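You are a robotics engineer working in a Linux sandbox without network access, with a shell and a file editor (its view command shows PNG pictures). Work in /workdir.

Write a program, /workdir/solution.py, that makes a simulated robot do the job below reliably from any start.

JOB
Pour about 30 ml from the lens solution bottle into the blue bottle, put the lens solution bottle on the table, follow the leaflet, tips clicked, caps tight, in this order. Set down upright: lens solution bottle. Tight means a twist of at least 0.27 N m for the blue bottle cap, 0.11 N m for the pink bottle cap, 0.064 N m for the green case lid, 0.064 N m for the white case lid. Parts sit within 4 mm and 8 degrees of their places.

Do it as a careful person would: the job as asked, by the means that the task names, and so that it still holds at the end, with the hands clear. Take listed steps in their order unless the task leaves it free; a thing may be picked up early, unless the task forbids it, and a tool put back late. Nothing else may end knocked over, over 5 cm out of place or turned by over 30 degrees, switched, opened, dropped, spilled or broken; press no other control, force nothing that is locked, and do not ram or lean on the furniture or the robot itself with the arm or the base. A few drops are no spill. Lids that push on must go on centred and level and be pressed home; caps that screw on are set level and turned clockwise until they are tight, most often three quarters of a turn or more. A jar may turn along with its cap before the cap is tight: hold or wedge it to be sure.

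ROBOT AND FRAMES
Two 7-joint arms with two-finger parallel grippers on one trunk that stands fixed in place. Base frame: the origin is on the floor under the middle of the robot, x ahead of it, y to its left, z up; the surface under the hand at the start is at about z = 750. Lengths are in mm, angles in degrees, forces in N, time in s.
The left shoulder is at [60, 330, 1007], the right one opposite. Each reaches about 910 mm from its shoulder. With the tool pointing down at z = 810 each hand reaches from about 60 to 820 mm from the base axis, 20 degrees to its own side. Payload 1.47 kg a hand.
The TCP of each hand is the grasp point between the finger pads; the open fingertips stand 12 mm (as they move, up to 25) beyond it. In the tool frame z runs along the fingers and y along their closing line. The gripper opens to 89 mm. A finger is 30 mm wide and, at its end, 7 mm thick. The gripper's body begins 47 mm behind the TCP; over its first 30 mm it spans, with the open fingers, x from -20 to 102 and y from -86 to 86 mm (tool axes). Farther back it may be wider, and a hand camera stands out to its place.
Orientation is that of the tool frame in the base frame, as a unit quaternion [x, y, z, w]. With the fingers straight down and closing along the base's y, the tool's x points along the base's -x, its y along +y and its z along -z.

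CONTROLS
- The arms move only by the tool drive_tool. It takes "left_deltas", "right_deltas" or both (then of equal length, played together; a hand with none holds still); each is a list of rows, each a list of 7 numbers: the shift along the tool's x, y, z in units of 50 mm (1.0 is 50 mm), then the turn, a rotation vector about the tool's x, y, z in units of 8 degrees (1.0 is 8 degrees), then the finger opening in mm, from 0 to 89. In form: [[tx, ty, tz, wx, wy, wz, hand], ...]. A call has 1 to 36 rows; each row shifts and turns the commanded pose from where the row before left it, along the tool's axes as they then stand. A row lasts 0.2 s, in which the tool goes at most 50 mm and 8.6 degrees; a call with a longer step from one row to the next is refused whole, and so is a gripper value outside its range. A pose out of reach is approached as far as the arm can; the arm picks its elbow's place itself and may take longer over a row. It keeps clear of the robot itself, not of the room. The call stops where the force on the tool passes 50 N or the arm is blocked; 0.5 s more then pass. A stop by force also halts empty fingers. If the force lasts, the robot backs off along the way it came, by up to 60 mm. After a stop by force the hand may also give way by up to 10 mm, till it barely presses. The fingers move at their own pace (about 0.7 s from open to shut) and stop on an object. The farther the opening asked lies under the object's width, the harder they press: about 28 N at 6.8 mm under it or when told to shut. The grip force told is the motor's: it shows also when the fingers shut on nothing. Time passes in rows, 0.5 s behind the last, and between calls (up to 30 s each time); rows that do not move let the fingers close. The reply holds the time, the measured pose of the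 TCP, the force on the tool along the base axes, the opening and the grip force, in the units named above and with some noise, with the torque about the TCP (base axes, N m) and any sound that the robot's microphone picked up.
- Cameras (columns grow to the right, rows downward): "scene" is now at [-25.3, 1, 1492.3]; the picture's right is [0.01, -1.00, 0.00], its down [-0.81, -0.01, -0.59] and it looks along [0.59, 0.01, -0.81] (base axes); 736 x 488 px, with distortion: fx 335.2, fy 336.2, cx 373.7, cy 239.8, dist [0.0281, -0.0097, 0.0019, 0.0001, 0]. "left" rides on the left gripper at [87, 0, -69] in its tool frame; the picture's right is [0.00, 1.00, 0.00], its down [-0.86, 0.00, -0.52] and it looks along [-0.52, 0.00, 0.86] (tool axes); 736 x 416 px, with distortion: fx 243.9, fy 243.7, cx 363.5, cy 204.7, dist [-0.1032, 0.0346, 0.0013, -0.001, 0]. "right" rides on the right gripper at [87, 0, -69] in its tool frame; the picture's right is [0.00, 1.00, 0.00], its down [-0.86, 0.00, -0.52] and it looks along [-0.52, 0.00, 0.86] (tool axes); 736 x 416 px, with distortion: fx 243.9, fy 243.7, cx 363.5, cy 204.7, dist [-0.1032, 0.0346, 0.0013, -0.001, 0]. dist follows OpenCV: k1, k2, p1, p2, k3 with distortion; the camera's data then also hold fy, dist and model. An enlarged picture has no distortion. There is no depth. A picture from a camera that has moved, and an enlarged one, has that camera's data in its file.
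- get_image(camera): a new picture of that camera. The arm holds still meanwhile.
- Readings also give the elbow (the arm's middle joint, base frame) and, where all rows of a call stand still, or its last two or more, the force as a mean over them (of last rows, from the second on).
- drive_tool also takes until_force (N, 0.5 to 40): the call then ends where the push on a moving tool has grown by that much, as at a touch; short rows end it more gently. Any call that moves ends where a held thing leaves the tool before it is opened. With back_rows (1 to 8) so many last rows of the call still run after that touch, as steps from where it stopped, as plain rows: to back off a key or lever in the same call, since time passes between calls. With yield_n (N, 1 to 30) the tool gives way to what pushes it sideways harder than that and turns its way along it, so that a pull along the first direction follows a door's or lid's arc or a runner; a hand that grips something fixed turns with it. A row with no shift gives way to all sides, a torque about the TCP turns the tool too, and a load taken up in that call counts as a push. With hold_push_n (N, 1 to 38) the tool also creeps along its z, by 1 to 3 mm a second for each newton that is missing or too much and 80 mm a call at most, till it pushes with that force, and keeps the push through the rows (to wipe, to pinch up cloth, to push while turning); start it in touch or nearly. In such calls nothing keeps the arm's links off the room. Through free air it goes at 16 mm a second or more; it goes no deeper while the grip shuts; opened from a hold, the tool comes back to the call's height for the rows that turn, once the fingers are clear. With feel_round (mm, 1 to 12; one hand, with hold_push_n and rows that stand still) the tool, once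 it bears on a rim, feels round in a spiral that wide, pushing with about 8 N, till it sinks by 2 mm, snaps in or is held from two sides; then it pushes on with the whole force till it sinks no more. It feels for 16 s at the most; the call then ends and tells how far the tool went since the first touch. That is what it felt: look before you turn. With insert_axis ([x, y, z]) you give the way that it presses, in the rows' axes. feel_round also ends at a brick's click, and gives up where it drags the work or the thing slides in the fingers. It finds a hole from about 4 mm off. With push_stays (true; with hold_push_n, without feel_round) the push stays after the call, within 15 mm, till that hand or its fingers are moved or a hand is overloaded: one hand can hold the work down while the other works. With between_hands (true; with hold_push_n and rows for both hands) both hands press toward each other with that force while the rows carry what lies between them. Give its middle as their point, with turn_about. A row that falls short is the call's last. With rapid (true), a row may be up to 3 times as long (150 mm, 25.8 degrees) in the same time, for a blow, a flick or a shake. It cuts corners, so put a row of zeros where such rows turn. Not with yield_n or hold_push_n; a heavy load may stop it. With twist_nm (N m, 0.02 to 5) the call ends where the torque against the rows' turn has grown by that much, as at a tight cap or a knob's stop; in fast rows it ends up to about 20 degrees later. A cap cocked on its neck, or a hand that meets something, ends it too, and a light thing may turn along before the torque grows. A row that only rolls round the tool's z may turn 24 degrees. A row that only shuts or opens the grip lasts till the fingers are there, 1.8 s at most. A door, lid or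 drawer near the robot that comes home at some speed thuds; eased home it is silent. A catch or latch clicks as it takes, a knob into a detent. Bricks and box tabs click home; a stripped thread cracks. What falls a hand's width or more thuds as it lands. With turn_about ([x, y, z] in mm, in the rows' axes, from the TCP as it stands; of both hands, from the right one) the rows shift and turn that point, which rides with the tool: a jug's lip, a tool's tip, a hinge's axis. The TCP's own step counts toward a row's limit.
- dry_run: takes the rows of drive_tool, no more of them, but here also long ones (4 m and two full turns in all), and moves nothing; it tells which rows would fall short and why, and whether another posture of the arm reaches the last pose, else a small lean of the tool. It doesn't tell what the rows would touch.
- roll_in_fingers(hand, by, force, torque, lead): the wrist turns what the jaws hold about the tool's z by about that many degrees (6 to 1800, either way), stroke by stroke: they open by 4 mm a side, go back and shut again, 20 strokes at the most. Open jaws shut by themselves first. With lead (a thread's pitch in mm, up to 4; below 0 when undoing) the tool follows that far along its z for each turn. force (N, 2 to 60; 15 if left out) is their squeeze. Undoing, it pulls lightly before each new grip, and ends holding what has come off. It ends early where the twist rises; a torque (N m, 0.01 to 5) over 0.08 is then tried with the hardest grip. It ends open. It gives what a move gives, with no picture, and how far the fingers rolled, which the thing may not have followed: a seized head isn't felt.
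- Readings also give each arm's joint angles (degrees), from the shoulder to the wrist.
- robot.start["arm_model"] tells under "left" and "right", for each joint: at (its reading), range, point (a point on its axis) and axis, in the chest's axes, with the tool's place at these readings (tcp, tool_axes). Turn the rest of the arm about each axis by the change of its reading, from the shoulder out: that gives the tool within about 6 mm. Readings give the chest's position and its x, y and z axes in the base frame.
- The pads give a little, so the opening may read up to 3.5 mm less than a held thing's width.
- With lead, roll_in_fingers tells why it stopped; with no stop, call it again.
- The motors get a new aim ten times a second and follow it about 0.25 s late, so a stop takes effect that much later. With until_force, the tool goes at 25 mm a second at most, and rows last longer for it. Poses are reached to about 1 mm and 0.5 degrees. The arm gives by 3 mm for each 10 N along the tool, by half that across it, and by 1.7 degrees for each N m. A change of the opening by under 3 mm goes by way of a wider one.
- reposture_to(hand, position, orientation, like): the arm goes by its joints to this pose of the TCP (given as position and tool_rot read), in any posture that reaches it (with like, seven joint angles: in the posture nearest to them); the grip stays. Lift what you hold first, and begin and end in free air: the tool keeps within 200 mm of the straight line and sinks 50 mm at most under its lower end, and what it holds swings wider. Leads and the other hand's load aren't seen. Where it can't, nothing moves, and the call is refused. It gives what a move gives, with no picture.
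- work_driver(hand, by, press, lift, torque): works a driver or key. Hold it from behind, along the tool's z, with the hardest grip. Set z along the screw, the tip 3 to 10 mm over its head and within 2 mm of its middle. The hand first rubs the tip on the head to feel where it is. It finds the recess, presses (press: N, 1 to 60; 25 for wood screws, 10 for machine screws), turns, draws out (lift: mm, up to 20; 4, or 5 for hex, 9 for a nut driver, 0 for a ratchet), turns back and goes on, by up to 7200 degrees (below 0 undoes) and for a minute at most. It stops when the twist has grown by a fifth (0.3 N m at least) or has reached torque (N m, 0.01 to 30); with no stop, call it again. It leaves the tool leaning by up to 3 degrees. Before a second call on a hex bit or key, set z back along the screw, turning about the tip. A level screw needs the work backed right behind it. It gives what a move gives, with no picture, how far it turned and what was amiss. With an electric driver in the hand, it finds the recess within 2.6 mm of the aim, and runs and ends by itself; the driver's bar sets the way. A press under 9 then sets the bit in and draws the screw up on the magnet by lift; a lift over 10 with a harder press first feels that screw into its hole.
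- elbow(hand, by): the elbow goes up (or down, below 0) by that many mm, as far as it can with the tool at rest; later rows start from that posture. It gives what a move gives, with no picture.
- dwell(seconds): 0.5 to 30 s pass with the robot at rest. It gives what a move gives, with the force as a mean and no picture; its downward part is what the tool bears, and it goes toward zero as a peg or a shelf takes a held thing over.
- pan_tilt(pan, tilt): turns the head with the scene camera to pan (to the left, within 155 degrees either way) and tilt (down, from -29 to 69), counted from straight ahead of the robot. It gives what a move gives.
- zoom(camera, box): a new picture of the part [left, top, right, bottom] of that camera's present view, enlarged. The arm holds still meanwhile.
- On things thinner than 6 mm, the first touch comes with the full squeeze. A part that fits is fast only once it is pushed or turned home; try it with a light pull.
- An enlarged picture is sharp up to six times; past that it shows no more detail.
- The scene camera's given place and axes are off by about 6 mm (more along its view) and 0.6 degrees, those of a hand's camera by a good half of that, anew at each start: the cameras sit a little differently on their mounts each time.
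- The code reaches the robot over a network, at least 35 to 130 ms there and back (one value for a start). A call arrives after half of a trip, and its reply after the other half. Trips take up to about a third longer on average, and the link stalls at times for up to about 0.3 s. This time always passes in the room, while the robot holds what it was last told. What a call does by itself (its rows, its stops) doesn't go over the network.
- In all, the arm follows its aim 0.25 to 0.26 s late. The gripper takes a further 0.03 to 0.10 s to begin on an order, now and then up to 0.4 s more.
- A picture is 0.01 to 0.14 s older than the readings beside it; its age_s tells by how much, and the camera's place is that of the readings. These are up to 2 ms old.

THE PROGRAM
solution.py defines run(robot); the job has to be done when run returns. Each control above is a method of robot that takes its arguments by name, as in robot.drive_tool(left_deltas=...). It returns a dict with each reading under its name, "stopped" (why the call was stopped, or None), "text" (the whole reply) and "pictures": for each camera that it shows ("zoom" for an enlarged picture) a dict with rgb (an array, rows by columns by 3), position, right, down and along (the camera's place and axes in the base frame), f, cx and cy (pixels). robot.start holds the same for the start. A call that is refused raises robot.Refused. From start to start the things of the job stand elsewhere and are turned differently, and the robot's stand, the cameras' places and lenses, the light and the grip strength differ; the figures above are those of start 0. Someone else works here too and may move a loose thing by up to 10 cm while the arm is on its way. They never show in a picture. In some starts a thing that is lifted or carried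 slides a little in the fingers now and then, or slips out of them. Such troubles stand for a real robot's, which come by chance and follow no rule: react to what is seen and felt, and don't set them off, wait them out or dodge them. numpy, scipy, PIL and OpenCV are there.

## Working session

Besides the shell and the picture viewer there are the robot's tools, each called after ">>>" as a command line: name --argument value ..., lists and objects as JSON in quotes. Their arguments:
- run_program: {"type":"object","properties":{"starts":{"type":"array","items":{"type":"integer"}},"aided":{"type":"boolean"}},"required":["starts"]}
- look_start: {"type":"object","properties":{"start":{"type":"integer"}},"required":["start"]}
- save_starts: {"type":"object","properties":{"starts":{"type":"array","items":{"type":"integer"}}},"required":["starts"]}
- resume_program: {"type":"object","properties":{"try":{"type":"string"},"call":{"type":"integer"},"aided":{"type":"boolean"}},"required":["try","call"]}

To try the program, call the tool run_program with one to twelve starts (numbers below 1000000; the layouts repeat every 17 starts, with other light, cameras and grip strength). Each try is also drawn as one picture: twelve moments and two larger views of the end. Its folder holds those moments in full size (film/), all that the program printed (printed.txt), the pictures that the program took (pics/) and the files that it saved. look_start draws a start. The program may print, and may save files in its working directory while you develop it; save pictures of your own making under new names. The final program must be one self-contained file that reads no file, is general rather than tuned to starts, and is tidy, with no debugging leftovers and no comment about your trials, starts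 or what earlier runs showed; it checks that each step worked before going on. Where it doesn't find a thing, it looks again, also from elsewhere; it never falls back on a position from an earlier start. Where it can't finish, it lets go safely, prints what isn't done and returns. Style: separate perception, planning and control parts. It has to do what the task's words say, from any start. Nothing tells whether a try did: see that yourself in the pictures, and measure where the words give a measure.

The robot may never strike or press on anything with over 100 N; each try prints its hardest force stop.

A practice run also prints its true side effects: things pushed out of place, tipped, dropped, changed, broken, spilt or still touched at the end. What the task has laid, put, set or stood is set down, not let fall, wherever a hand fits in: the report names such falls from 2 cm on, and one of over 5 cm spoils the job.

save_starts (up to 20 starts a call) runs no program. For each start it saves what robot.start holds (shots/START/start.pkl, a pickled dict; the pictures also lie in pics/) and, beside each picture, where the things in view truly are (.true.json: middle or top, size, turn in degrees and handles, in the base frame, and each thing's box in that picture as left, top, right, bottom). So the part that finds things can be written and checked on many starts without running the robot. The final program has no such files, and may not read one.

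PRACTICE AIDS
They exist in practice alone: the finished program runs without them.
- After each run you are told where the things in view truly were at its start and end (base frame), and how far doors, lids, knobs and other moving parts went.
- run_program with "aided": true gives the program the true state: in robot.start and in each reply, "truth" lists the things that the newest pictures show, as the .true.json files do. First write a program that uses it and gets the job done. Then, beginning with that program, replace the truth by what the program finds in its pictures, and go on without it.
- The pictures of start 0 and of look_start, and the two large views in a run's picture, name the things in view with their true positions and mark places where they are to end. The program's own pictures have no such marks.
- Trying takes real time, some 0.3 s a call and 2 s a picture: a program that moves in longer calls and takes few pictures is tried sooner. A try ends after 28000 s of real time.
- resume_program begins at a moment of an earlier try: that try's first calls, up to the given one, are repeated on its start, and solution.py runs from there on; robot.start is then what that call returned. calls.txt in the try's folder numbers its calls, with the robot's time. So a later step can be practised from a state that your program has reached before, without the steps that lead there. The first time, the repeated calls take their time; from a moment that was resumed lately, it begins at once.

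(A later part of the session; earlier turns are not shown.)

```bash
cd /workdir && ls -la src dev && wc -l src/*.py && cat src/a_geometry.py src/a_parts.py
```

```text
dev:
total 124
drwxr-xr-x 2 agent agent 4096 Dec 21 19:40 .
drwxr-xr-x 8 agent agent 4096 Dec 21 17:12 ..
-rw-r--r-- 1 agent agent 1493 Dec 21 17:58 cams.pk
-rw-r--r-- 1 agent agent 4343 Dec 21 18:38 dbg.py
-rw-r--r-- 1 agent agent 1926 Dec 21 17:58 env.py
-rw-r--r-- 1 agent agent 1583 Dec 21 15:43 kin.py
-rw-r--r-- 1 agent agent  811 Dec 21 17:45 layouts.py
-rw-r--r-- 1 agent agent 2313 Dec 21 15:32 lib0.py
-rw-r--r-- 1 agent agent 4624 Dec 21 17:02 lib1.py
-rw-r--r-- 1 agent agent  990 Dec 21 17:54 mimic.py
-rw-r--r-- 1 agent agent  498 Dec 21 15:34 mont.py
-rw-r--r-- 1 agent agent 1928 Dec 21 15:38 ortho.py
-rw-r--r-- 1 agent agent  782 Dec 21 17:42 pk.py
-rw-r--r-- 1 agent agent  442 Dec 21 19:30 pourview.py
-rwxr-xr-x 1 agent agent  198 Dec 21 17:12 probe.sh
-rw-r--r-- 1 agent agent 3782 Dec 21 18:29 sim.py
-rw-r--r-- 1 agent agent  224 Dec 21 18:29 sims.sh
-rw-r--r-- 1 agent agent  166 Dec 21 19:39 sub.py
-rw-r--r-- 1 agent agent 1065 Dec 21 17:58 t1.py
-rw-r--r-- 1 agent agent  756 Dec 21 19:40 t10.py
-rw-r--r-- 1 agent agent  875 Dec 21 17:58 t2.py
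-rw-r--r-- 1 agent agent 1545 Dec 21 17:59 t3.py
-rw-r--r-- 1 agent agent 2004 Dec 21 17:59 t4.py
-rw-r--r-- 1 agent agent 1522 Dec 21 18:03 t5.py
-rw-r--r-- 1 agent agent 1150 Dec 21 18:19 t6.py
-rw-r--r-- 1 agent agent 1629 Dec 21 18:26 t7.py
-rw-r--r-- 1 agent agent  769 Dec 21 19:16 t8.py
-rw-r--r-- 1 agent agent  833 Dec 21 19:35 t9.py
-rw-r--r-- 1 agent agent 1731 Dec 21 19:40 vw.py

src:
total 112
drwxr-xr-x 2 agent agent  4096 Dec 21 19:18 .
drwxr-xr-x 8 agent agent  4096 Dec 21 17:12 ..
-rw-r--r-- 1 agent agent  4995 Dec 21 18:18 a_geometry.py
-rw-r--r-- 1 agent agent  5864 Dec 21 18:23 a_parts.py
-rw-r--r-- 1 agent agent 14185 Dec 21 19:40 b_fit.py
-rw-r--r-- 1 agent agent  1238 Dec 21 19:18 b_level.py
-rw-r--r-- 1 agent agent 11928 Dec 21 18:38 b_survey.py
-rw-r--r-- 1 agent agent 10494 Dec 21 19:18 c_reach.py
-rw-r--r-- 1 agent agent 11811 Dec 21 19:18 c_steps.py
-rw-r--r-- 1 agent agent  8463 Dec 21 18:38 d_arm.py
-rw-r--r-- 1 agent agent  8137 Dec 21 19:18 e_handling.py
-rw-r--r-- 1 agent agent  5402 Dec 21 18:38 f_assembly.py
-rw-r--r-- 1 agent agent  2942 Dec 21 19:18 g_pouring.py
  146 src/a_geometry.py
  138 src/a_parts.py
  270 src/b_fit.py
   27 src/b_level.py
  222 src/b_survey.py
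  208 src/c_reach.py
  243 src/c_steps.py
  182 src/d_arm.py
  185 src/e_handling.py
  119 src/f_assembly.py
   63 src/g_pouring.py
 1803 total
"""Fill the blue travel bottle and put the travel lens set together.

Lengths are in mm and angles in degrees, in the robot's base frame.
The file has four parts: geometry, perception, planning and control.
"""
import copy
import functools
import itertools
import math
from dataclasses import dataclass, field, replace

import cv2
import numpy as np
from scipy import ndimage
from scipy.spatial import distance
from scipy.spatial.transform import Rotation

# =============================================================================
# Geometry: frames, the hand and the parts
# =============================================================================

UP = np.array([0.0, 0.0, 1.0])
TOOL_DOWN = np.diag([1.0, -1.0, -1.0])
SHOULDER = {"left": np.array([60.0, 330.0, 1007.0]), "right": np.array([60.0, -330.0, 1007.0])}
SIDE = {"left": 1.0, "right": -1.0}
CAMERA_PLACE = np.array([87.0, 0.0, -69.0])
CAMERA_SIGHT = np.array([-0.517, 0.0, 0.856])
CAMERA_TILT = 31.0
OPEN = 89.0


def vec(*values):
    return np.array(values, float)


def unit(v):
    return v / np.maximum(np.linalg.norm(v, axis=-1, keepdims=True), 1e-9)


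def rot_z(angle):
    c, s = math.cos(math.radians(angle)), math.sin(math.radians(angle))
    return np.array([[c, -s, 0.0], [s, c, 0.0], [0.0, 0.0, 1.0]])


def rot_y(angle):
    c, s = math.cos(math.radians(angle)), math.sin(math.radians(angle))
    return np.array([[c, 0.0, s], [0.0, 1.0, 0.0], [-s, 0.0, c]])


def rot_about(rotation_vector):
    return Rotation.from_rotvec(rotation_vector, degrees=True).as_matrix()


def turn_between(first, second):
    """Rotation vector, in the axes of the first frame, that takes it to the second."""
    return Rotation.from_matrix(first.T @ second).as_rotvec(degrees=True)


def bearing(angle):
    return rot_z(angle)[:, 0]


def azimuth(v):
    return math.degrees(math.atan2(v[1], v[0]))


def wrap(angle, about=0.0):
    return (angle - about + 180.0) % 360.0 - 180.0 + about


def at_height(point, z):
    return vec(point[0], point[1], z)


def flat_distance(a, b):
    return math.hypot(a[0] - b[0], a[1] - b[1])


@dataclass(frozen=True)
class Pose:
    """A pose of the TCP with the fingers' closing line level.

    heading: azimuth of the side of the hand that carries the camera.
    tilt: how far the fingers swing from straight down toward that side.
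    """
    p: np.ndarray
    heading: float
    tilt: float = 0.0

    @property
    def R(self):
        return rot_z(self.heading) @ rot_y(-self.tilt) @ TOOL_DOWN

    def shifted(self, shift):
        return replace(self, p=self.p + shift)

    def raised(self, rise):
        return self.shifted(rise * UP)

    def at_height(self, z):
        return replace(self, p=at_height(self.p, z))

    def backed(self, length):
        return self.shifted(-length * self.R[:, 2])

    def turned(self, angle):
        return replace(self, heading=self.heading + angle)

    def toward(self, other, share):
        return Pose(self.p + share * (other.p - self.p),
                    self.heading + share * (other.heading - self.heading),
                    self.tilt + share * (other.tilt - self.tilt))


def pose_with(tool_point, place, heading, tilt=0.0):
    """The pose that puts a point given in the tool frame at a place."""
    return Pose(place - Pose(place, heading, tilt).R @ tool_point, heading, tilt)


def pose_looking_at(place, length, heading, tilt=CAMERA_TILT):
    """The pose that has a place in the middle of the hand's picture; by default seen from straight above."""
    return pose_with(CAMERA_PLACE + length * CAMERA_SIGHT, place, heading, tilt)


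def finger_reach(width):
    """How far the fingertips stand beyond the TCP at this opening."""
    return math.sqrt(55.0 ** 2 - (width / 2 - 9.0) ** 2) - 29.9


@functools.lru_cache(maxsize=None)
def hand_spheres(width):
    """Centres in the tool frame and radii of spheres that fill the hand and wrist."""
    tip, half = finger_reach(width), width / 2
    joint = vec(0, half + 13, tip - 45)
    knee = joint + vec(0, 32 - 0.107 * width, -18 - 0.19 * width)
    one_side = [(x, half + 3.75, tip - back, 3.75) for x in (-11.25, -4, 4, 11.25) for back in (3.75, 11, 19, 27, 36)]
    one_side += [(x, half + 9, tip - back, 5) for x in (-3, 3) for back in (14, 22, 30, 38)]
    one_side += [(*(joint + share * (knee - joint)), 9) for share in (0, 0.33, 0.67, 1)]
    one_side += [(*(knee + share * (vec(0, 42, -85) - knee)), 9) for share in (0.33, 0.67)]
    one_side += [(x, y, -55, 8) for x in (-14, 14) for y in (8, 25, 41)]
    one_side += [(x, 36, z, 14) for x in (-10, 10) for z in (-70, -90)]
    one_side += [(0, 12, -70, 23), (0, 20, -100, 29), (0, 14, -130, 35)]
    middle = [(0, 0, -165, 42), (0, 0, -200, 48), (0, 0, -245, 55),
              (-45, 0, -92, 16), (-45, 0, -110, 16), (91, 0, -84, 19), (70, 0, -100, 8), (50, 0, -115, 8)]
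    spheres = np.array(one_side + [(x, -y, z, r) for x, y, z, r in one_side] + middle, float)
    return spheres[:, :3], spheres[:, 3]


def circle(radius, z, x=0.0, y=0.0, count=48):
    angles = np.linspace(0, 2 * np.pi, count, endpoint=False)
    return np.column_stack([x + radius * np.cos(angles), y + radius * np.sin(angles), np.full(count, z)])


def rounded_box(length, width, corner, z, y=0.0):
    outline = circle(corner, z) @ rot_z(3.75).T
    return outline + np.sign(outline) * (length / 2 - corner, width / 2 - corner, 0) + (0, y, 0)


def turned(*profile, x=0.0):
    """A convex solid of revolution, given as (radius, height) pairs."""
    return np.vstack([circle(radius, z, x) for radius, z in profile])


@dataclass(frozen=True, eq=False)
class Shape:
    """A part in its own frame: origin in the middle of its foot, z along its axis.

    solids: the corners of convex pieces that make up its silhouette.
    marks: closed lines on top, each with the paint inside it (None: the part's own).
    columns: upright cylinders (x, y, radius, top) that cover it.
    rests: other ways in which it can lie, each as (tilt, height of its middle).
    """
    solids: tuple
    height: float
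    radius: float
    columns: tuple
    marks: tuple = ()
    rests: tuple = ()
    round: bool = True

    def surface(self):
        """Points spread over the sides."""
        rings = [solid.reshape(-1, 48, 3)[:, ::3] for solid in self.solids]
        return np.vstack([np.linspace(low, high, 2 + int((high[0, 2] - low[0, 2]) / 14)).reshape(-1, 3)
                          for stack in rings for low, high in zip(stack, stack[1:])])


WELLS = {"blue": vec(-38, 22, 4), "pink": vec(38, 22, 4)}
SLOT = vec(0, -27, 21)
CUPS = {"green": vec(-19, 0, 0), "white": vec(19, 0, 0)}
BOARD_THICKNESS = 8.0
LEAFLET_LEAN = 25.0
LEAFLET_HEIGHT = 265.0

BOARD = Shape((rounded_box(330, 640, 12, 0),), 0.0, 360.0, (), round=False)
LEAFLET_FOOT = Shape((), 0.0, 210.0, (), round=False)
CADDY = Shape(
    solids=(np.vstack([rounded_box(136, 100, 14, z) for z in (0, 28)]),), height=28.0, radius=68.0,
    columns=tuple((x, y, 27, 28) for x in (-44, -15, 15, 44) for y in (-26, 0, 26)), round=False,
    marks=(*((circle(18.7, 28, *well[:2]), "hollow") for well in WELLS.values()),
           (rounded_box(69.2, 29.2, 0.3, 28, SLOT[1]), "hollow")))
CASE = Shape(
    solids=(np.vstack([rounded_box(68, 28, 8, z) for z in (0, 6)]),
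            *(turned((12.5, 6), (12.5, 18), x=cup[0]) for cup in CUPS.values())),
    height=18.0, radius=34.0, round=False,
    columns=((-19, 0, 12.5, 18), (19, 0, 12.5, 18), (-20, 0, 16.5, 6), (0, 0, 15, 6), (20, 0, 16.5, 6)),
    marks=((circle(12.5, 18, -19), "green"), (circle(9.65, 18, -19), "green cup"),
           (circle(12.5, 18, 19), "white"), (circle(9.65, 18, 19), "white cup")))
BOTTLE = Shape(
    solids=(turned((16, 0), (18, 2.6), (18, 52), (15.8, 58), (12, 62)), turned((12, 62), (12, 76))),
    height=76.0, radius=18.0, columns=((0, 0, 18, 60), (0, 0, 13.5, 76)), rests=((90, 18),))
TIP = Shape(
    solids=(turned((7.5, 0), (9.9, 2.7), (9.9, 7.4)), turned((12, 7.4), (12, 9.3)),
            turned((5.9, 9.3), (5.9, 17), (3.8, 21), (2, 23.6), (0.8, 24))),
    height=24.0, radius=12.0, columns=((0, 0, 12, 10), (0, 0, 6, 24)), rests=((124, 8.5), (70, 12.5)))
CAP = Shape((turned((16.6, 0), (16.6, 32.3), (15.3, 34)),), 34.0, 16.0, ((0, 0, 16.6, 34),), rests=((90, 16.5), (180, 17)))
LID = Shape((turned((15.5, 0), (15.5, 12), (14.6, 13)),), 13.0, 15.5, ((0, 0, 15.5, 13),),
            marks=((circle(15.4, 12.4), None),), rests=((90, 15.5), (180, 6.5)))
LENS_BOTTLE = Shape(
    solids=(turned((31, 0), (33.5, 3), (33.5, 113), (30, 122), (22, 129), (11, 132)), turned((11, 132), (11, 157))),
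    height=157.0, radius=33.5, columns=((0, 0, 34, 128), (0, 0, 14, 157)))

PARTS = {
    "caddy": (CADDY, "dark"), "case": (CASE, "green"), "lens bottle": (LENS_BOTTLE, "clear"),
    "blue cap": (CAP, "blue"), "pink cap": (CAP, "pink"),
    "blue tip": (TIP, "blue"), "pink tip": (TIP, "pink"),
    "green lid": (LID, "green"), "white lid": (LID, "white"),
    "blue bottle": (BOTTLE, "blue"), "pink bottle": (BOTTLE, "pink"),
}


@dataclass(frozen=True, eq=False)
class Thing:
    """A part at a pose; match tells how much of its outline a picture bore out."""
    name: str
    shape: Shape
    paint: str
    p: np.ndarray
    R: np.ndarray = field(default_factory=lambda: np.eye(3))
    match: float = 0.0

    @staticmethod
    def named(name, p, R=np.eye(3)):
        return Thing(name, *PARTS[name], np.array(p, float), R)

    @property
    def yaw(self):
        return azimuth(self.R[:, 0])

    @property
    def lean(self):
        return math.degrees(math.acos(np.clip(self.R[2, 2], -1, 1)))

    @property
    def middle(self):
        return self.at(self.shape.height / 2 * UP)

    @property
    def top(self):
        return self.at(self.shape.height * UP)

    @property
    def columns(self):
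        """Upright cylinders (x, y, radius, top) that cover it where it is."""
        if self.lean < 8:
            return [(*self.at(vec(x, y, top / 2))[:2], radius, self.p[2] + top) for x, y, radius, top in self.shape.columns]
        top, radius = self.at(self.shape.surface)[:, 2].max(), self.shape.radius
        return [(*self.at(share * self.shape.height * UP)[:2], radius, top) for share in (0.15, 0.5, 0.85)]

    def at(self, local):
        return self.p + local @ self.R.T

    def moved(self, shift, turn=(0, 0, 0)):
        """Shifted, and turned about its middle by a rotation vector."""
        spin = rot_about(turn)
        return replace(self, p=self.middle + shift + spin @ (self.p - self.middle), R=spin @ self.R)

    def carried(self, p, R):
        """From a frame's own coordinates into those in which that frame has this pose."""
        return replace(self, p=p + R @ self.p, R=R @ self.R)

    def seen_from(self, p, R):
        return replace(self, p=R.T @ (self.p - p), R=R.T @ self.R)
```

```bash
cd /workdir && cat src/b_fit.py src/b_level.py
```

```text
# =============================================================================
# Perception: pictures, and models fitted to their edges
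# =============================================================================

# Weights of red, green and blue (the board being 1, 1, 1) that make a paint's step about 1.
PAINTS = {
    "blue": vec(-1.0, -1.0, 2.0), "pink": vec(1.8, -3.0, 1.2), "green": vec(-1.5, 2.5, -1.0),
    "white": vec(0, 0, 3.0), "clear": vec(-0.5, 0, 4.5), "pale": vec(0, 0, 1.5),
    "dark": vec(-0.8, -0.8, -0.6), "hollow": vec(-2.0, -2.0, -2.0),
    "white cup": vec(-1.0, -1.0, -1.0), "green cup": vec(0, -4.0, 0),
}


@dataclass
class Camera:
    """What is known of a hand's camera: its colour cast and how it sits off its given place."""
    board_colour: np.ndarray = field(default_factory=lambda: np.ones(3))
    shift: np.ndarray = field(default_factory=lambda: np.zeros(3))
    twist: np.ndarray = field(default_factory=lambda: np.zeros(3))


class View:
    """A picture with its camera. Pixels that show the robot or a given thing count as unknown."""

    def __init__(self, picture, camera, spheres=None):
        self.rgb, self.camera = picture["rgb"], camera
        self.given_eye = np.array(picture["position"], float)
        self.given_axes = np.array([picture[key] for key in ("right", "down", "along")], float)
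        self.focal = vec(picture["f"], picture.get("fy", picture["f"]))
        self.centre = vec(picture["cx"], picture["cy"])
        self.distortion = np.array(picture.get("dist", np.zeros(5)), float)
        self.hidden = np.zeros(self.rgb.shape[:2], np.uint8)
        self.channels = {}
        if spheres is not None:
            self.hide_spheres(*spheres)

    @property
    def eye(self):
        return self.given_eye + self.camera.shift @ self.given_axes

    @property
    def axes(self):
        return rot_about(self.camera.twist).T @ self.given_axes

    def project(self, points):
        local = (points - self.eye) @ self.axes.T
        x, y = np.moveaxis(local[..., :2] / np.maximum(local[..., 2:], 1e-3), -1, 0)
        if self.distortion.any():
            k1, k2, p1, p2, k3 = self.distortion
            r2 = np.minimum(x * x + y * y, 9.0)
            gain = 1 + r2 * (k1 + r2 * (k2 + r2 * k3))
            x, y = (x * gain + 2 * p1 * x * y + p2 * (r2 + 2 * x * x),
                    y * gain + 2 * p2 * x * y + p1 * (r2 + 2 * y * y))
        return np.clip(np.stack([x, y], -1) * self.focal + self.centre, -9999, 9999).astype(np.float32)

    def pixel_size(self, point):
        return float(self.axes[2] @ (point - self.eye)) / self.focal[0]

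    def hide_spheres(self, centres, radii):
        height, width = self.hidden.shape
        pixels = np.mgrid[1.5:height:4, 1.5:width:4][::-1].transpose(1, 2, 0)
        matrix = np.array([[self.focal[0], 0, self.centre[0]], [0, self.focal[1], self.centre[1]], [0, 0, 1]])
        flat = cv2.undistortPoints(pixels.reshape(-1, 1, 2), matrix, self.distortion)[:, 0]
        rays = unit(np.column_stack([flat, np.ones(len(flat))])) @ self.axes
        offsets = centres - self.eye
        distances = np.linalg.norm(offsets, axis=1)
        outside = distances > radii + 12
        margin = 1.5 if self.camera.shift.any() else 6.0
        limits = np.sqrt(distances[outside] ** 2 - (radii[outside] + margin) ** 2)
        covered = (rays @ offsets[outside].T > limits).any(axis=1).reshape(pixels.shape[:2])
        self.hidden |= cv2.resize(covered.astype(np.uint8), (width, height), interpolation=cv2.INTER_NEAREST)

    def without(self, things, margin=2.0):
        other = copy.copy(self)
        other.hidden, other.channels = self.hidden.copy(), {}
        for thing in things:
            size = self.pixel_size(thing.middle)
            if size * self.focal[0] > thing.shape.height:
                for solid in thing.shape.solids:
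                    hull = cv2.convexHull(self.project(thing.at(solid))).astype(np.int32)
                    cv2.fillConvexPoly(other.hidden, hull, 1)
                    cv2.polylines(other.hidden, [hull], True, 1, max(1, int(2 * margin / size)))
        return other

    def sample(self, points, paint=None):
        """The colours, or one paint's strength, seen at points (a 2D array of them); NaN where unknown."""
        if paint not in self.channels:
            image = cv2.GaussianBlur(self.rgb.astype(np.float32), (0, 0), 0.7) / self.camera.board_colour
            if paint in ("blue", "pink", "green"):
                image /= 0.15 + image.mean(axis=2, keepdims=True)
            if paint == "glass":
                image = 5.0 * np.log(image + 0.1)
            image = (image @ PAINTS[paint] if paint in PAINTS else image).astype(np.float32)
            image[self.hidden > 0] = np.nan
            self.channels[paint] = image
        return cv2.remap(self.channels[paint], self.project(points), None, cv2.INTER_LINEAR,
                         borderMode=cv2.BORDER_CONSTANT, borderValue=(np.nan,) * 3)


def points_along(loop, eye, spacing):
    """Evenly spaced points on a convex loop, with outward normals square to the line of sight."""
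    sides = np.roll(loop, -1, axis=0) - loop
    lengths = np.linalg.norm(np.cross(sides, unit(loop - eye)), axis=1) + 1e-9
    ends = np.cumsum(lengths)
    count = max(8, round(ends[-1] / spacing))
    stations = (np.arange(count) + 0.5) * ends[-1] / count
    index = np.searchsorted(ends, stations)
    points = loop[index] + sides[index] * (1 - (ends[index] - stations) / lengths[index])[:, None]
    normals = unit(np.cross(sides[index], points - eye))
    return points, normals * np.sign(np.sum(normals * (points - loop.mean(axis=0)), axis=1))[:, None]


def silhouette(solids, eye, spacing):
    """Points and normals on the outline of a union of convex solids."""
    along = unit(np.vstack(solids).mean(axis=0) - eye)
    across = np.linalg.svd(along[None])[2][1:]

    def flat(points):
        return ((points - eye) @ across.T / ((points - eye) @ along)[:, None] * 1000).astype(np.float32)

    loops = [solid[cv2.convexHull(flat(solid), returnPoints=False)[:, 0]] for solid in solids]
    found = []
    for loop in loops:
        points, normals = points_along(loop, eye, spacing)
        keep = np.ones(len(points), bool)
        for other in loops:
            if other is not loop:
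                hull = flat(other)
                keep &= [cv2.pointPolygonTest(hull, (float(u), float(v)), False) < 0 for u, v in flat(points + normals)]
        found.append((points[keep], normals[keep]))
    return np.vstack([points for points, _ in found]), np.vstack([normals for _, normals in found])


def edges_of(thing, view, density=1.0):
    """The edges that a thing would show: (points, outward normals, paint inside)."""
    shape, eye = thing.shape, view.eye
    spacing = shape.radius / 14 / density
    if shape is LEAFLET_FOOT:
        points = thing.at(np.linspace((0, -205, 0), (0, 205, 0), 42))
        return [(points, np.tile(-thing.R[:, 0], (len(points), 1)), thing.paint)]
    edges = []
    if shape is not CASE and (thing.paint != "white" or thing.lean > 45):
        points, normals = silhouette([thing.at(solid) for solid in shape.solids], eye, spacing)
        keep = points[:, 2] > thing.top[2] - 1 if shape is CADDY else np.ones(len(points), bool)
        edges.append((points[keep], normals[keep], thing.paint))
    if thing.lean <= 45:
        for loop, paint in shape.marks:
            if paint or thing.paint == "white":
                edges.append((*points_along(thing.at(loop), eye, min(spacing, 2.5 / density)), paint or "white"))
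    return [edge for edge in edges if len(edge[0])]


def contrast(steps):
    """A step in one paint counts by its sign; one in all three colours, as at the edge of glass, either way."""
    return steps if steps.ndim == 2 else np.tanh(np.linalg.norm(steps, axis=2))


def square_grid(reach, step):
    line = np.arange(-math.floor(reach / step), math.floor(reach / step) + 1) * step
    grid = np.array([(x, y, 0.0) for x in line for y in line])
    return grid[np.linalg.norm(grid, axis=1) <= reach]


def search(guesses, views, reach, step, axes=np.eye(3)):
    """The guess and the shift (along the first two axes) at which the edges stand out most."""
    shifts = square_grid(reach, step) @ axes
    best, best_score = guesses[0], -np.inf
    for guess in guesses:
        total, seen, count = np.zeros(len(shifts)), np.zeros(len(shifts)), 0
        for view in views:
            gap = max(0.8 * step, 1.2 * view.pixel_size(guess.middle))
            for points, normals, paint in edges_of(guess, view, 0.5):
                placed = points + shifts[:, None]
                steps = contrast(view.sample(placed - gap * normals, paint) - view.sample(placed + gap * normals, paint))
                total += np.nansum(np.clip(steps, -0.2, 0.6), axis=1)
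                seen += np.isfinite(steps).sum(axis=1)
                count += len(points)
        scores = total / (seen + 0.25 * count + 1)
        if scores.max() > best_score:
            best, best_score = guess.moved(shifts[scores.argmax()]), scores.max()
    return replace(best, match=best_score / 0.48)


def measure_edges(thing, view, reach):
    """Points and normals of the edges in view, how far out each really lies, and how clear it is."""
    pixel = view.pixel_size(thing.middle)
    step = max(0.5 * pixel, 0.1)
    half = max(2, round(max(0.35, 1.3 * pixel) / step))
    span = math.ceil(max(reach, 2 * pixel) / step) + half + 1
    offsets = np.arange(-span, span + 1) * step
    found = [(np.zeros((0, 3)), np.zeros((0, 3)), np.zeros(0), np.zeros(0))]
    for points, normals, paint in edges_of(thing, view):
        profiles = view.sample(points[:, None] + offsets[:, None] * normals[:, None], paint)
        known = np.isfinite(contrast(profiles)).all(axis=1)
        kernel = np.concatenate([np.ones(half), [0], -np.ones(half)]) / half
        steps = contrast(ndimage.correlate1d(profiles[known], kernel, axis=1, mode="nearest"))
        nearness = np.exp(-0.5 * (offsets / offsets[-1]) ** 2) * (np.abs(offsets) < offsets[-half - 1])
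        peak = np.clip((steps * nearness).argmax(axis=1), 1, len(offsets) - 2)
        before, at, after = (steps[np.arange(len(peak)), peak + k] for k in (-1, 0, 1))
        fine = np.clip(0.5 * (after - before) / np.maximum(2 * at - before - after, 1e-6), -1, 1)
        found.append((points[known], normals[known], offsets[peak] + fine * step, np.clip(at / 0.3, 0, 1)))
    return [np.concatenate(column) for column in zip(*found)]


def robust_solve(jacobian, misses, weights, scale, spreads, so_far):
    """Least squares that ignores outliers and keeps each unknown within about its spread."""
    change = np.zeros(jacobian.shape[1])
    prior = np.diag((0.5 / np.asarray(spreads, float)) ** 2)
    for _ in range(4):
        weighted = jacobian.T * weights ** 2 / (1 + ((misses - jacobian @ change) / scale) ** 2) ** 2
        change = np.linalg.solve(weighted @ jacobian + prior, weighted @ misses - prior @ so_far)
    return change


def motion_jacobian(points, normals, pivot):
    """How edges move out with a shift (mm) and a turn about a pivot (degrees)."""
    return np.hstack([normals, np.radians(np.cross(points - pivot, normals))])


def freedoms(shifts=(), turns=(), shift_spread=20.0, turn_spread=20.0):
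    """Allowed motions, each a row of shift and turn that is scaled to its likely size."""
    rows = [[*(shift_spread * np.asarray(axis)), 0, 0, 0] for axis in shifts]
    return np.array(rows + [[0, 0, 0, *(turn_spread * np.asarray(axis))] for axis in turns], float)


def refine(thing, views, motions=None, reach=2.5):
    """Fits a thing's pose to the edges near its outline; by default it stays on its support."""
    if motions is None:
        motions = freedoms(np.eye(3)[:2], [] if thing.shape.round and thing.lean < 5 else [UP])
    so_far, match = np.zeros(len(motions)), 0.0
    for share in (1.0, 1.0, 0.6, 0.4, 0.4):
        columns = zip(*(measure_edges(thing, view, share * reach) for view in views))
        points, normals, misses, weights = (np.concatenate(column) for column in columns)
        if len(points) < 10:
            return replace(thing, match=0.0)
        close = max(0.6, 0.7 * np.mean([view.pixel_size(thing.middle) for view in views]))
        match = np.mean(weights * (np.abs(misses) < close))
        jacobian = motion_jacobian(points, normals, thing.middle) @ motions.T
        change = robust_solve(jacobian, misses, weights, max(close, 0.6 * share * reach), np.ones(len(motions)), so_far)
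        so_far += change
        thing = thing.moved(*(change @ motions).reshape(2, 3))
    return replace(thing, match=match)


def calibrate(camera, views, caddy):
    """Finds how a camera sits on its hand from views of the caddy; returns the caddy."""
    own = np.eye(6)[[0, 1, 2, 5]]
    spreads = [30, 30, 3, 30, 3, 3, 3, 0.4, 0.4, 0.4]
    found = [refine(search([caddy.moved(0, (0, 0, turn)) for turn in (-3, 0, 3)], [view], 12, 1.5), [view])
             for view in views]
    so_far = np.concatenate([np.zeros(4), camera.shift, camera.twist])
    for turn in range(6):
        rows, all_misses, all_weights = [], [], []
        for view, alone in zip(views, found):
            points, normals, misses, weights = measure_edges(caddy if turn else alone, view, 1.2)
            if not turn:
                modelled = caddy.at((points - alone.p) @ alone.R)
                misses = misses + np.sum((points - modelled) * normals, axis=1)
            by_camera = motion_jacobian(points, normals, view.eye).reshape(-1, 2, 3) @ view.given_axes.T
            rows.append(np.hstack([motion_jacobian(points, normals, caddy.middle) @ own.T, -by_camera.reshape(-1, 6)]))
            all_misses.append(misses)
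            all_weights.append(weights)
        change = robust_solve(np.vstack(rows), np.concatenate(all_misses), np.concatenate(all_weights),
                              0.5 if turn else 20.0, spreads, so_far)
        so_far += change
        caddy = caddy.moved(change[:3], change[3] * UP)
        camera.shift, camera.twist = so_far[4:7].copy(), so_far[7:].copy()
    return refine(caddy, views)


# =============================================================================
# Perception: the liquid in the blue bottle
# =============================================================================

LEVELS = np.arange(8.0, 54.0, 0.5)
INNER_RADIUS, INNER_FLOOR = 16.8, 1.7


def far_wall(view, bottle):
    """The colours seen on the inside of the bottle's far wall, by level and round the wall."""
    away = azimuth(bottle.p - view.eye)
    arc = np.array([INNER_RADIUS * bearing(away + angle) for angle in np.linspace(-45, 45, 31)])
    return view.sample(bottle.p + arc + LEVELS[:, None, None] * UP)


def volume_risen_to(before, after):
    """The ml up to the level below which the far wall has changed its look; 0 if there is no such level."""
    change = np.linalg.norm(after - before * np.nanmedian(after[-20:] / before[-20:]), axis=-1)
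    changed = np.clip(np.nanmedian(change, axis=1) / 0.12, 0, 1)
    steps = ndimage.correlate1d(changed, np.repeat([1, -1], 5) / 5, mode="nearest")
    above = np.cumsum(changed[::-1])[::-1] / np.arange(len(changed), 0, -1)
    best = np.argmax(steps - above)
    if steps[best] < 0.35:
        return 0.0
    return math.pi * INNER_RADIUS ** 2 * (LEVELS[best] - INNER_FLOOR) / 1000
```

```bash
cd /workdir && cat src/b_survey.py
```

```text
# =============================================================================
# Perception: what stands where
# =============================================================================

TABLE_HEIGHT = 750.0
MAP_STEP = 4.0
MAP = np.mgrid[190:870:MAP_STEP, -640:680:MAP_STEP, 0:1].transpose(1, 2, 3, 0)[:, :, 0]


@dataclass
class World:
    """The board, the leaflet behind it, the bare table top, other people's clutter and the parts last seen.

    seated: the names of the parts that sit in the caddy and go where it goes.
    attempt: how often the present step has failed, which makes the plans vary.
    """
    board: Thing
    leaflet: Thing
    on_table: np.ndarray = None
    wood: np.ndarray = None
    covered: np.ndarray = None
    clutter: list = field(default_factory=list)
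    things: dict = field(default_factory=dict)
    seated: set = field(default_factory=set)
    attempt: int = 0

    @property
    def table_height(self):
        return self.board.p[2] - BOARD_THICKNESS

    def inside_board(self, points):
        """How far points lie inside the board's edge."""
        return np.min((165, 320) - np.abs((points - self.board.p) @ self.board.R)[..., :2], axis=-1)

    def off_leaflet(self, points):
        """At least how far points are from the leaflet and its stand."""
        behind, aside, height = np.moveaxis((points - self.leaflet.p) @ self.leaflet.R, -1, 0)
        lean = math.radians(LEAFLET_LEAN)
        return np.max([height * math.sin(lean) - behind * math.cos(lean), np.abs(aside) - 230,
                       height - LEAFLET_HEIGHT, behind - 220], axis=0)

    def support(self, points, margin=0.0):
        return np.where(self.inside_board(points) > -margin, self.board.p[2], self.table_height)

    def others(self, *names):
        return [thing for name, thing in self.things.items() if name not in names]

    def room_round(self, points, *ignored):
        """How far points are from the nearest part."""
        columns = np.array([column for thing in self.others(*ignored) for column in thing.columns] + [(0, 0, 0, 0)])
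        return (np.linalg.norm(points[..., None, :2] - columns[:, :2], axis=-1) - columns[:, 2]).min(axis=-1)

    def update(self, thing):
        if thing.name == "caddy" and self.seated:
            old = self.things["caddy"]
            for name in self.seated:
                self.things[name] = self.things[name].seen_from(old.p, old.R).carried(thing.p, thing.R)
        self.things[thing.name] = thing
        return thing


def board_colour(views):
    """The usual colour of the pale things that lie in front of the robot."""
    middle = MAP[(np.abs(MAP[..., 0] - 440) < 150) & (np.abs(MAP[..., 1] + 40) < 260)] + TABLE_HEIGHT * UP
    pixels = np.vstack([cv2.remap(view.rgb, view.project(middle[None]), None, cv2.INTER_NEAREST)[0] for view in views])
    pale = pixels[pixels[:, 2] > 0.5 * pixels[:, 0]]
    return np.median(pale[pale[:, 1] > 0.6 * np.percentile(pale[:, 1], 80)], axis=0)


def find_workplace(views):
    """Finds the board, the leaflet's foot and the bare wood."""
    board = Thing("board", BOARD, "pale", vec(450, -40, TABLE_HEIGHT + BOARD_THICKNESS))
    board = search([board.moved(0, turn * UP) for turn in range(-16, 17, 4)], views[1::2], 230, 14)
    board = refine(search([board.moved(0, turn * UP) for turn in range(-3, 4)], views, 20, 3), views, reach=5)
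    foot = Thing("leaflet", LEAFLET_FOOT, "pale", at_height(board.at(vec(240, 0, 0)), TABLE_HEIGHT), board.R)
    behind = [view.without([board], 8) for view in views]
    guesses = [foot.moved(vec(0, side, 0), turn * UP) for turn in range(-24, 25, 2) for side in (-100, 0, 100)]
    foot = search(guesses, behind, 72, 6)
    world = World(board, foot)
    colours = np.array([view.sample(MAP + TABLE_HEIGHT * UP) for view in views])
    tints = colours[..., 1:] / (colours[..., :1] + 0.02)
    border = np.abs(world.inside_board(MAP) + 20) < 10
    wood = np.all(np.abs(tints - np.nanmedian(tints[:, border], axis=(0, 1))) < (0.09, 0.15), axis=-1)
    wood = ndimage.binary_closing(wood.any(axis=0))
    pieces = ndimage.label(ndimage.binary_opening(wood | (world.inside_board(MAP) > -12), iterations=3))[0]
    table = pieces == np.median(pieces[world.inside_board(MAP) > 0])
    hull = cv2.convexHull(np.argwhere(table)[:, ::-1].astype(np.int32))
    world.on_table = cv2.fillConvexPoly(np.zeros(table.shape, np.uint8), hull, 1) > 0
    world.wood = wood & world.on_table
    world.covered = ~wood & world.on_table & (np.isfinite(colours[..., 0]).sum(axis=0) > 1)
    return world


def find_clutter(world):
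    """Columns over whatever stands on the table and is no part of the job; wide things count as tall."""
    ground = MAP + world.table_height * UP
    covered = world.covered & (world.inside_board(MAP) < -12) & (world.off_leaflet(ground) > 10)
    for thing in world.others():
        covered &= np.linalg.norm((MAP - thing.p)[..., :2], axis=-1) > thing.shape.radius + 0.3 * thing.shape.height + 8
    pieces, count = ndimage.label(ndimage.binary_opening(covered, iterations=2))
    depth = MAP_STEP * ndimage.distance_transform_edt(pieces)
    heights = [45.0 if depth[pieces == piece].max(initial=0) < 30 else 180.0 for piece in range(count + 1)]
    return [(*MAP[row, column, :2], 17.0, world.table_height + heights[pieces[row, column]])
            for row, column in np.argwhere(pieces) if row % 5 == 0 and column % 5 == 0]


def likeness(colours, paint):
    """How well colours fit a paint, from 0 to 1."""
    light = colours.mean(axis=-1)
    red, green, blue = np.moveaxis(colours, -1, 0) / (light + 0.05)
    cool = np.minimum(9 * (blue - red) - 0.2, 3.5 - 4 * np.abs(blue - red) - 5 * np.abs(red + blue - 2 * green))
    tests = {
        "blue": lambda: np.minimum(4 * (blue - green) - 0.4, 6 * (green - red)),
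        "pink": lambda: np.minimum(5 * (0.6 * red + 0.4 * blue - green), np.minimum(1 + 3 * (red - blue), 6 * (blue - green))),
        "green": lambda: 5 * (green - np.maximum(red, blue)),
        "dark": lambda: np.minimum(cool, 6 * (0.8 - light)),
        "white": lambda: np.minimum(cool, 5 * (light - 0.7)),
        "clear": lambda: 3 * (blue - 0.3),
    }
    return np.clip(tests[paint](), 0, 1)


def blobs(views, paint, z, radius, allowed, count):
    """The places at a height where a paint stands out most from what lies round it, and by how much."""
    layers = np.sort([likeness(view.sample(MAP + z * UP), paint) for view in views], axis=0)
    known = np.isfinite(layers).sum(axis=0)
    fused = np.nan_to_num(np.take_along_axis(layers, (np.maximum(known - 1, 0) // 3)[None], axis=0)[0])
    smooth = ndimage.gaussian_filter(fused, 0.4 * radius / MAP_STEP)
    ring = np.round(circle((1.5 * radius + 8) / MAP_STEP, 0, count=8)[:, :2]).astype(int)
    around = np.sort([np.roll(smooth, step, axis=(0, 1)) for step in ring], axis=0)[-3]
    strength = np.where(allowed, smooth - around, 0.0)
    peaks = (strength > 0.08) & (strength == ndimage.maximum_filter(strength, int(2 * radius / MAP_STEP) + 1))
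    return sorted(zip(MAP[peaks], strength[peaks]), key=lambda blob: -blob[1])[:count]


def upright_guesses(name, place, world):
    """The part standing with its coloured piece at a place, turned every way that matters."""
    thing = Thing.named(name, at_height(place, world.support(place)))
    if thing.shape.round:
        return [thing]
    anchor = CUPS["green"] if thing.shape is CASE else np.zeros(3)
    return [replace(thing, p=thing.p - rot_z(yaw) @ anchor, R=rot_z(yaw)) for yaw in range(0, 360, 8)]


def lying_guesses(name, place, world):
    shape = PARTS[name][0]
    turns = [(rot_z(yaw) @ rot_y(tilt), height) for tilt, height in shape.rests
             for yaw in (range(0, 360, 15) if tilt < 180 else [0])]
    return [Thing.named(name, at_height(place, world.support(place) + height) - shape.height / 2 * R[:, 2], R)
            for R, height in turns]


def candidates(name, views, world, allowed):
    """Likely poses of a part in wide views, each with a score."""
    shape, paint = PARTS[name]
    allowed = allowed & (world.inside_board(MAP) > (-330 if shape is LENS_BOTTLE else -150))
    radius = {CADDY: 48.0, CASE: 12.0}.get(shape, shape.radius)
    places = blobs(views, paint, world.board.p[2] + min(shape.height / 2, 20), radius, allowed, 6 if shape.round else 3)
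    reach, step = max(10.0, 0.55 * radius, 0.2 * shape.height), 2.0 + radius / 40
    found = [(search(upright_guesses(name, place, world), views, reach, step), strength) for place, strength in places]
    if shape.rests and all(thing.match < 0.6 for thing, _ in found):
        lying = [(search(lying_guesses(name, place, world), views, reach, step), strength) for place, strength in places[:3]]
        found += [(replace(thing, match=thing.match - 0.1), strength) for thing, strength in lying]
    return [(thing.match + 0.2 * strength, thing) for thing, strength in found if thing.match > 0.3]


def find_parts(names, views, world):
    """Puts the named parts into the world where wide views show them; what is not seen stays where it was."""
    allowed = world.on_table & (world.off_leaflet(MAP + world.table_height * UP) > 10)
    carried = world.seated if "caddy" in names else ()
    scored = [(0.55 if thing.match else 0.0, thing) for thing in world.others() if thing.name in names]
    free = allowed & (world.room_round(MAP, *names, *carried) > 4)
    for name in names:
        scored += candidates(name, views, world, free)
    missing = set(names)
    for _, thing in sorted(scored, key=lambda entry: (entry[1].shape is not CADDY, -entry[0])):
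        ignored = (*missing, *carried) if "caddy" in missing else missing
        if thing.name in missing and world.room_round(thing.middle, *ignored) > 0.5 * min(thing.shape.radius, 18):
            missing.remove(thing.name)
            if thing is not world.things.get(thing.name):
                world.update(refine(thing, views, reach=4))
    for name in missing - {"caddy"}:
        world.things.pop(name, None)


def free_spots(world, near, radius, on_board, *ignored):
    """Places where a thing of this radius has room to stand, those nearest to a wished place first."""
    if on_board:
        room = world.inside_board(MAP)
    else:
        room = MAP_STEP * ndimage.distance_transform_edt(world.wood & (world.inside_board(MAP) < 0))
    spots = MAP[::4, ::4][room[::4, ::4] > radius]
    spots = spots[world.room_round(spots, *ignored) > radius + 12]
    order = np.argsort(np.linalg.norm((spots - near)[:, :2], axis=1))
    return [at_height(spot, world.support(spot)) for spot in spots[order]]


def unobstructed(view, thing, others):
    """The view without the things that may hide a part of this one."""
    reach = np.linalg.norm(thing.middle - view.eye)
    return view.without([other for other in others if other.top[2] > thing.p[2] + 9 and other.shape is not CADDY
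                         and np.linalg.norm(other.top - view.eye) < reach + 0.5 * thing.shape.radius])


def locate(thing, view, reach):
    """A part close to where it is expected, fitted to a near view."""
    turns = (0,) if thing.shape.round and thing.lean < 5 else (-8, -4, 0, 4, 8) if reach > 5 else (0,)
    coarse = search([thing.moved(0, turn * UP) for turn in turns], [view], reach, 1.0 if reach < 10 else 1.5)
    return refine(coarse, [view])


def locate_in_hand(load, view, p, R):
    """A held part, which may have slid or swung between the pads; in the tool frame."""
    held = load.carried(p, R)
    motions = np.vstack([freedoms([R[:, 0], R[:, 2]], [R[:, 1]], 6.0, 10.0), freedoms([R[:, 1]], [R[:, 0]], 0.4, 0.4)])
    fits = [refine(held, [view], motions)]
    if fits[0].match < 0.85 * load.match:
        fits += [refine(held.moved(-slide * UP, swing * R[:, 1]), [view], motions)
                 for slide in (0, 4, 8, 13) for swing in (-20, -8, 0, 8, 20)]
    return max(fits, key=lambda fit: fit.match).seen_from(p, R)
```

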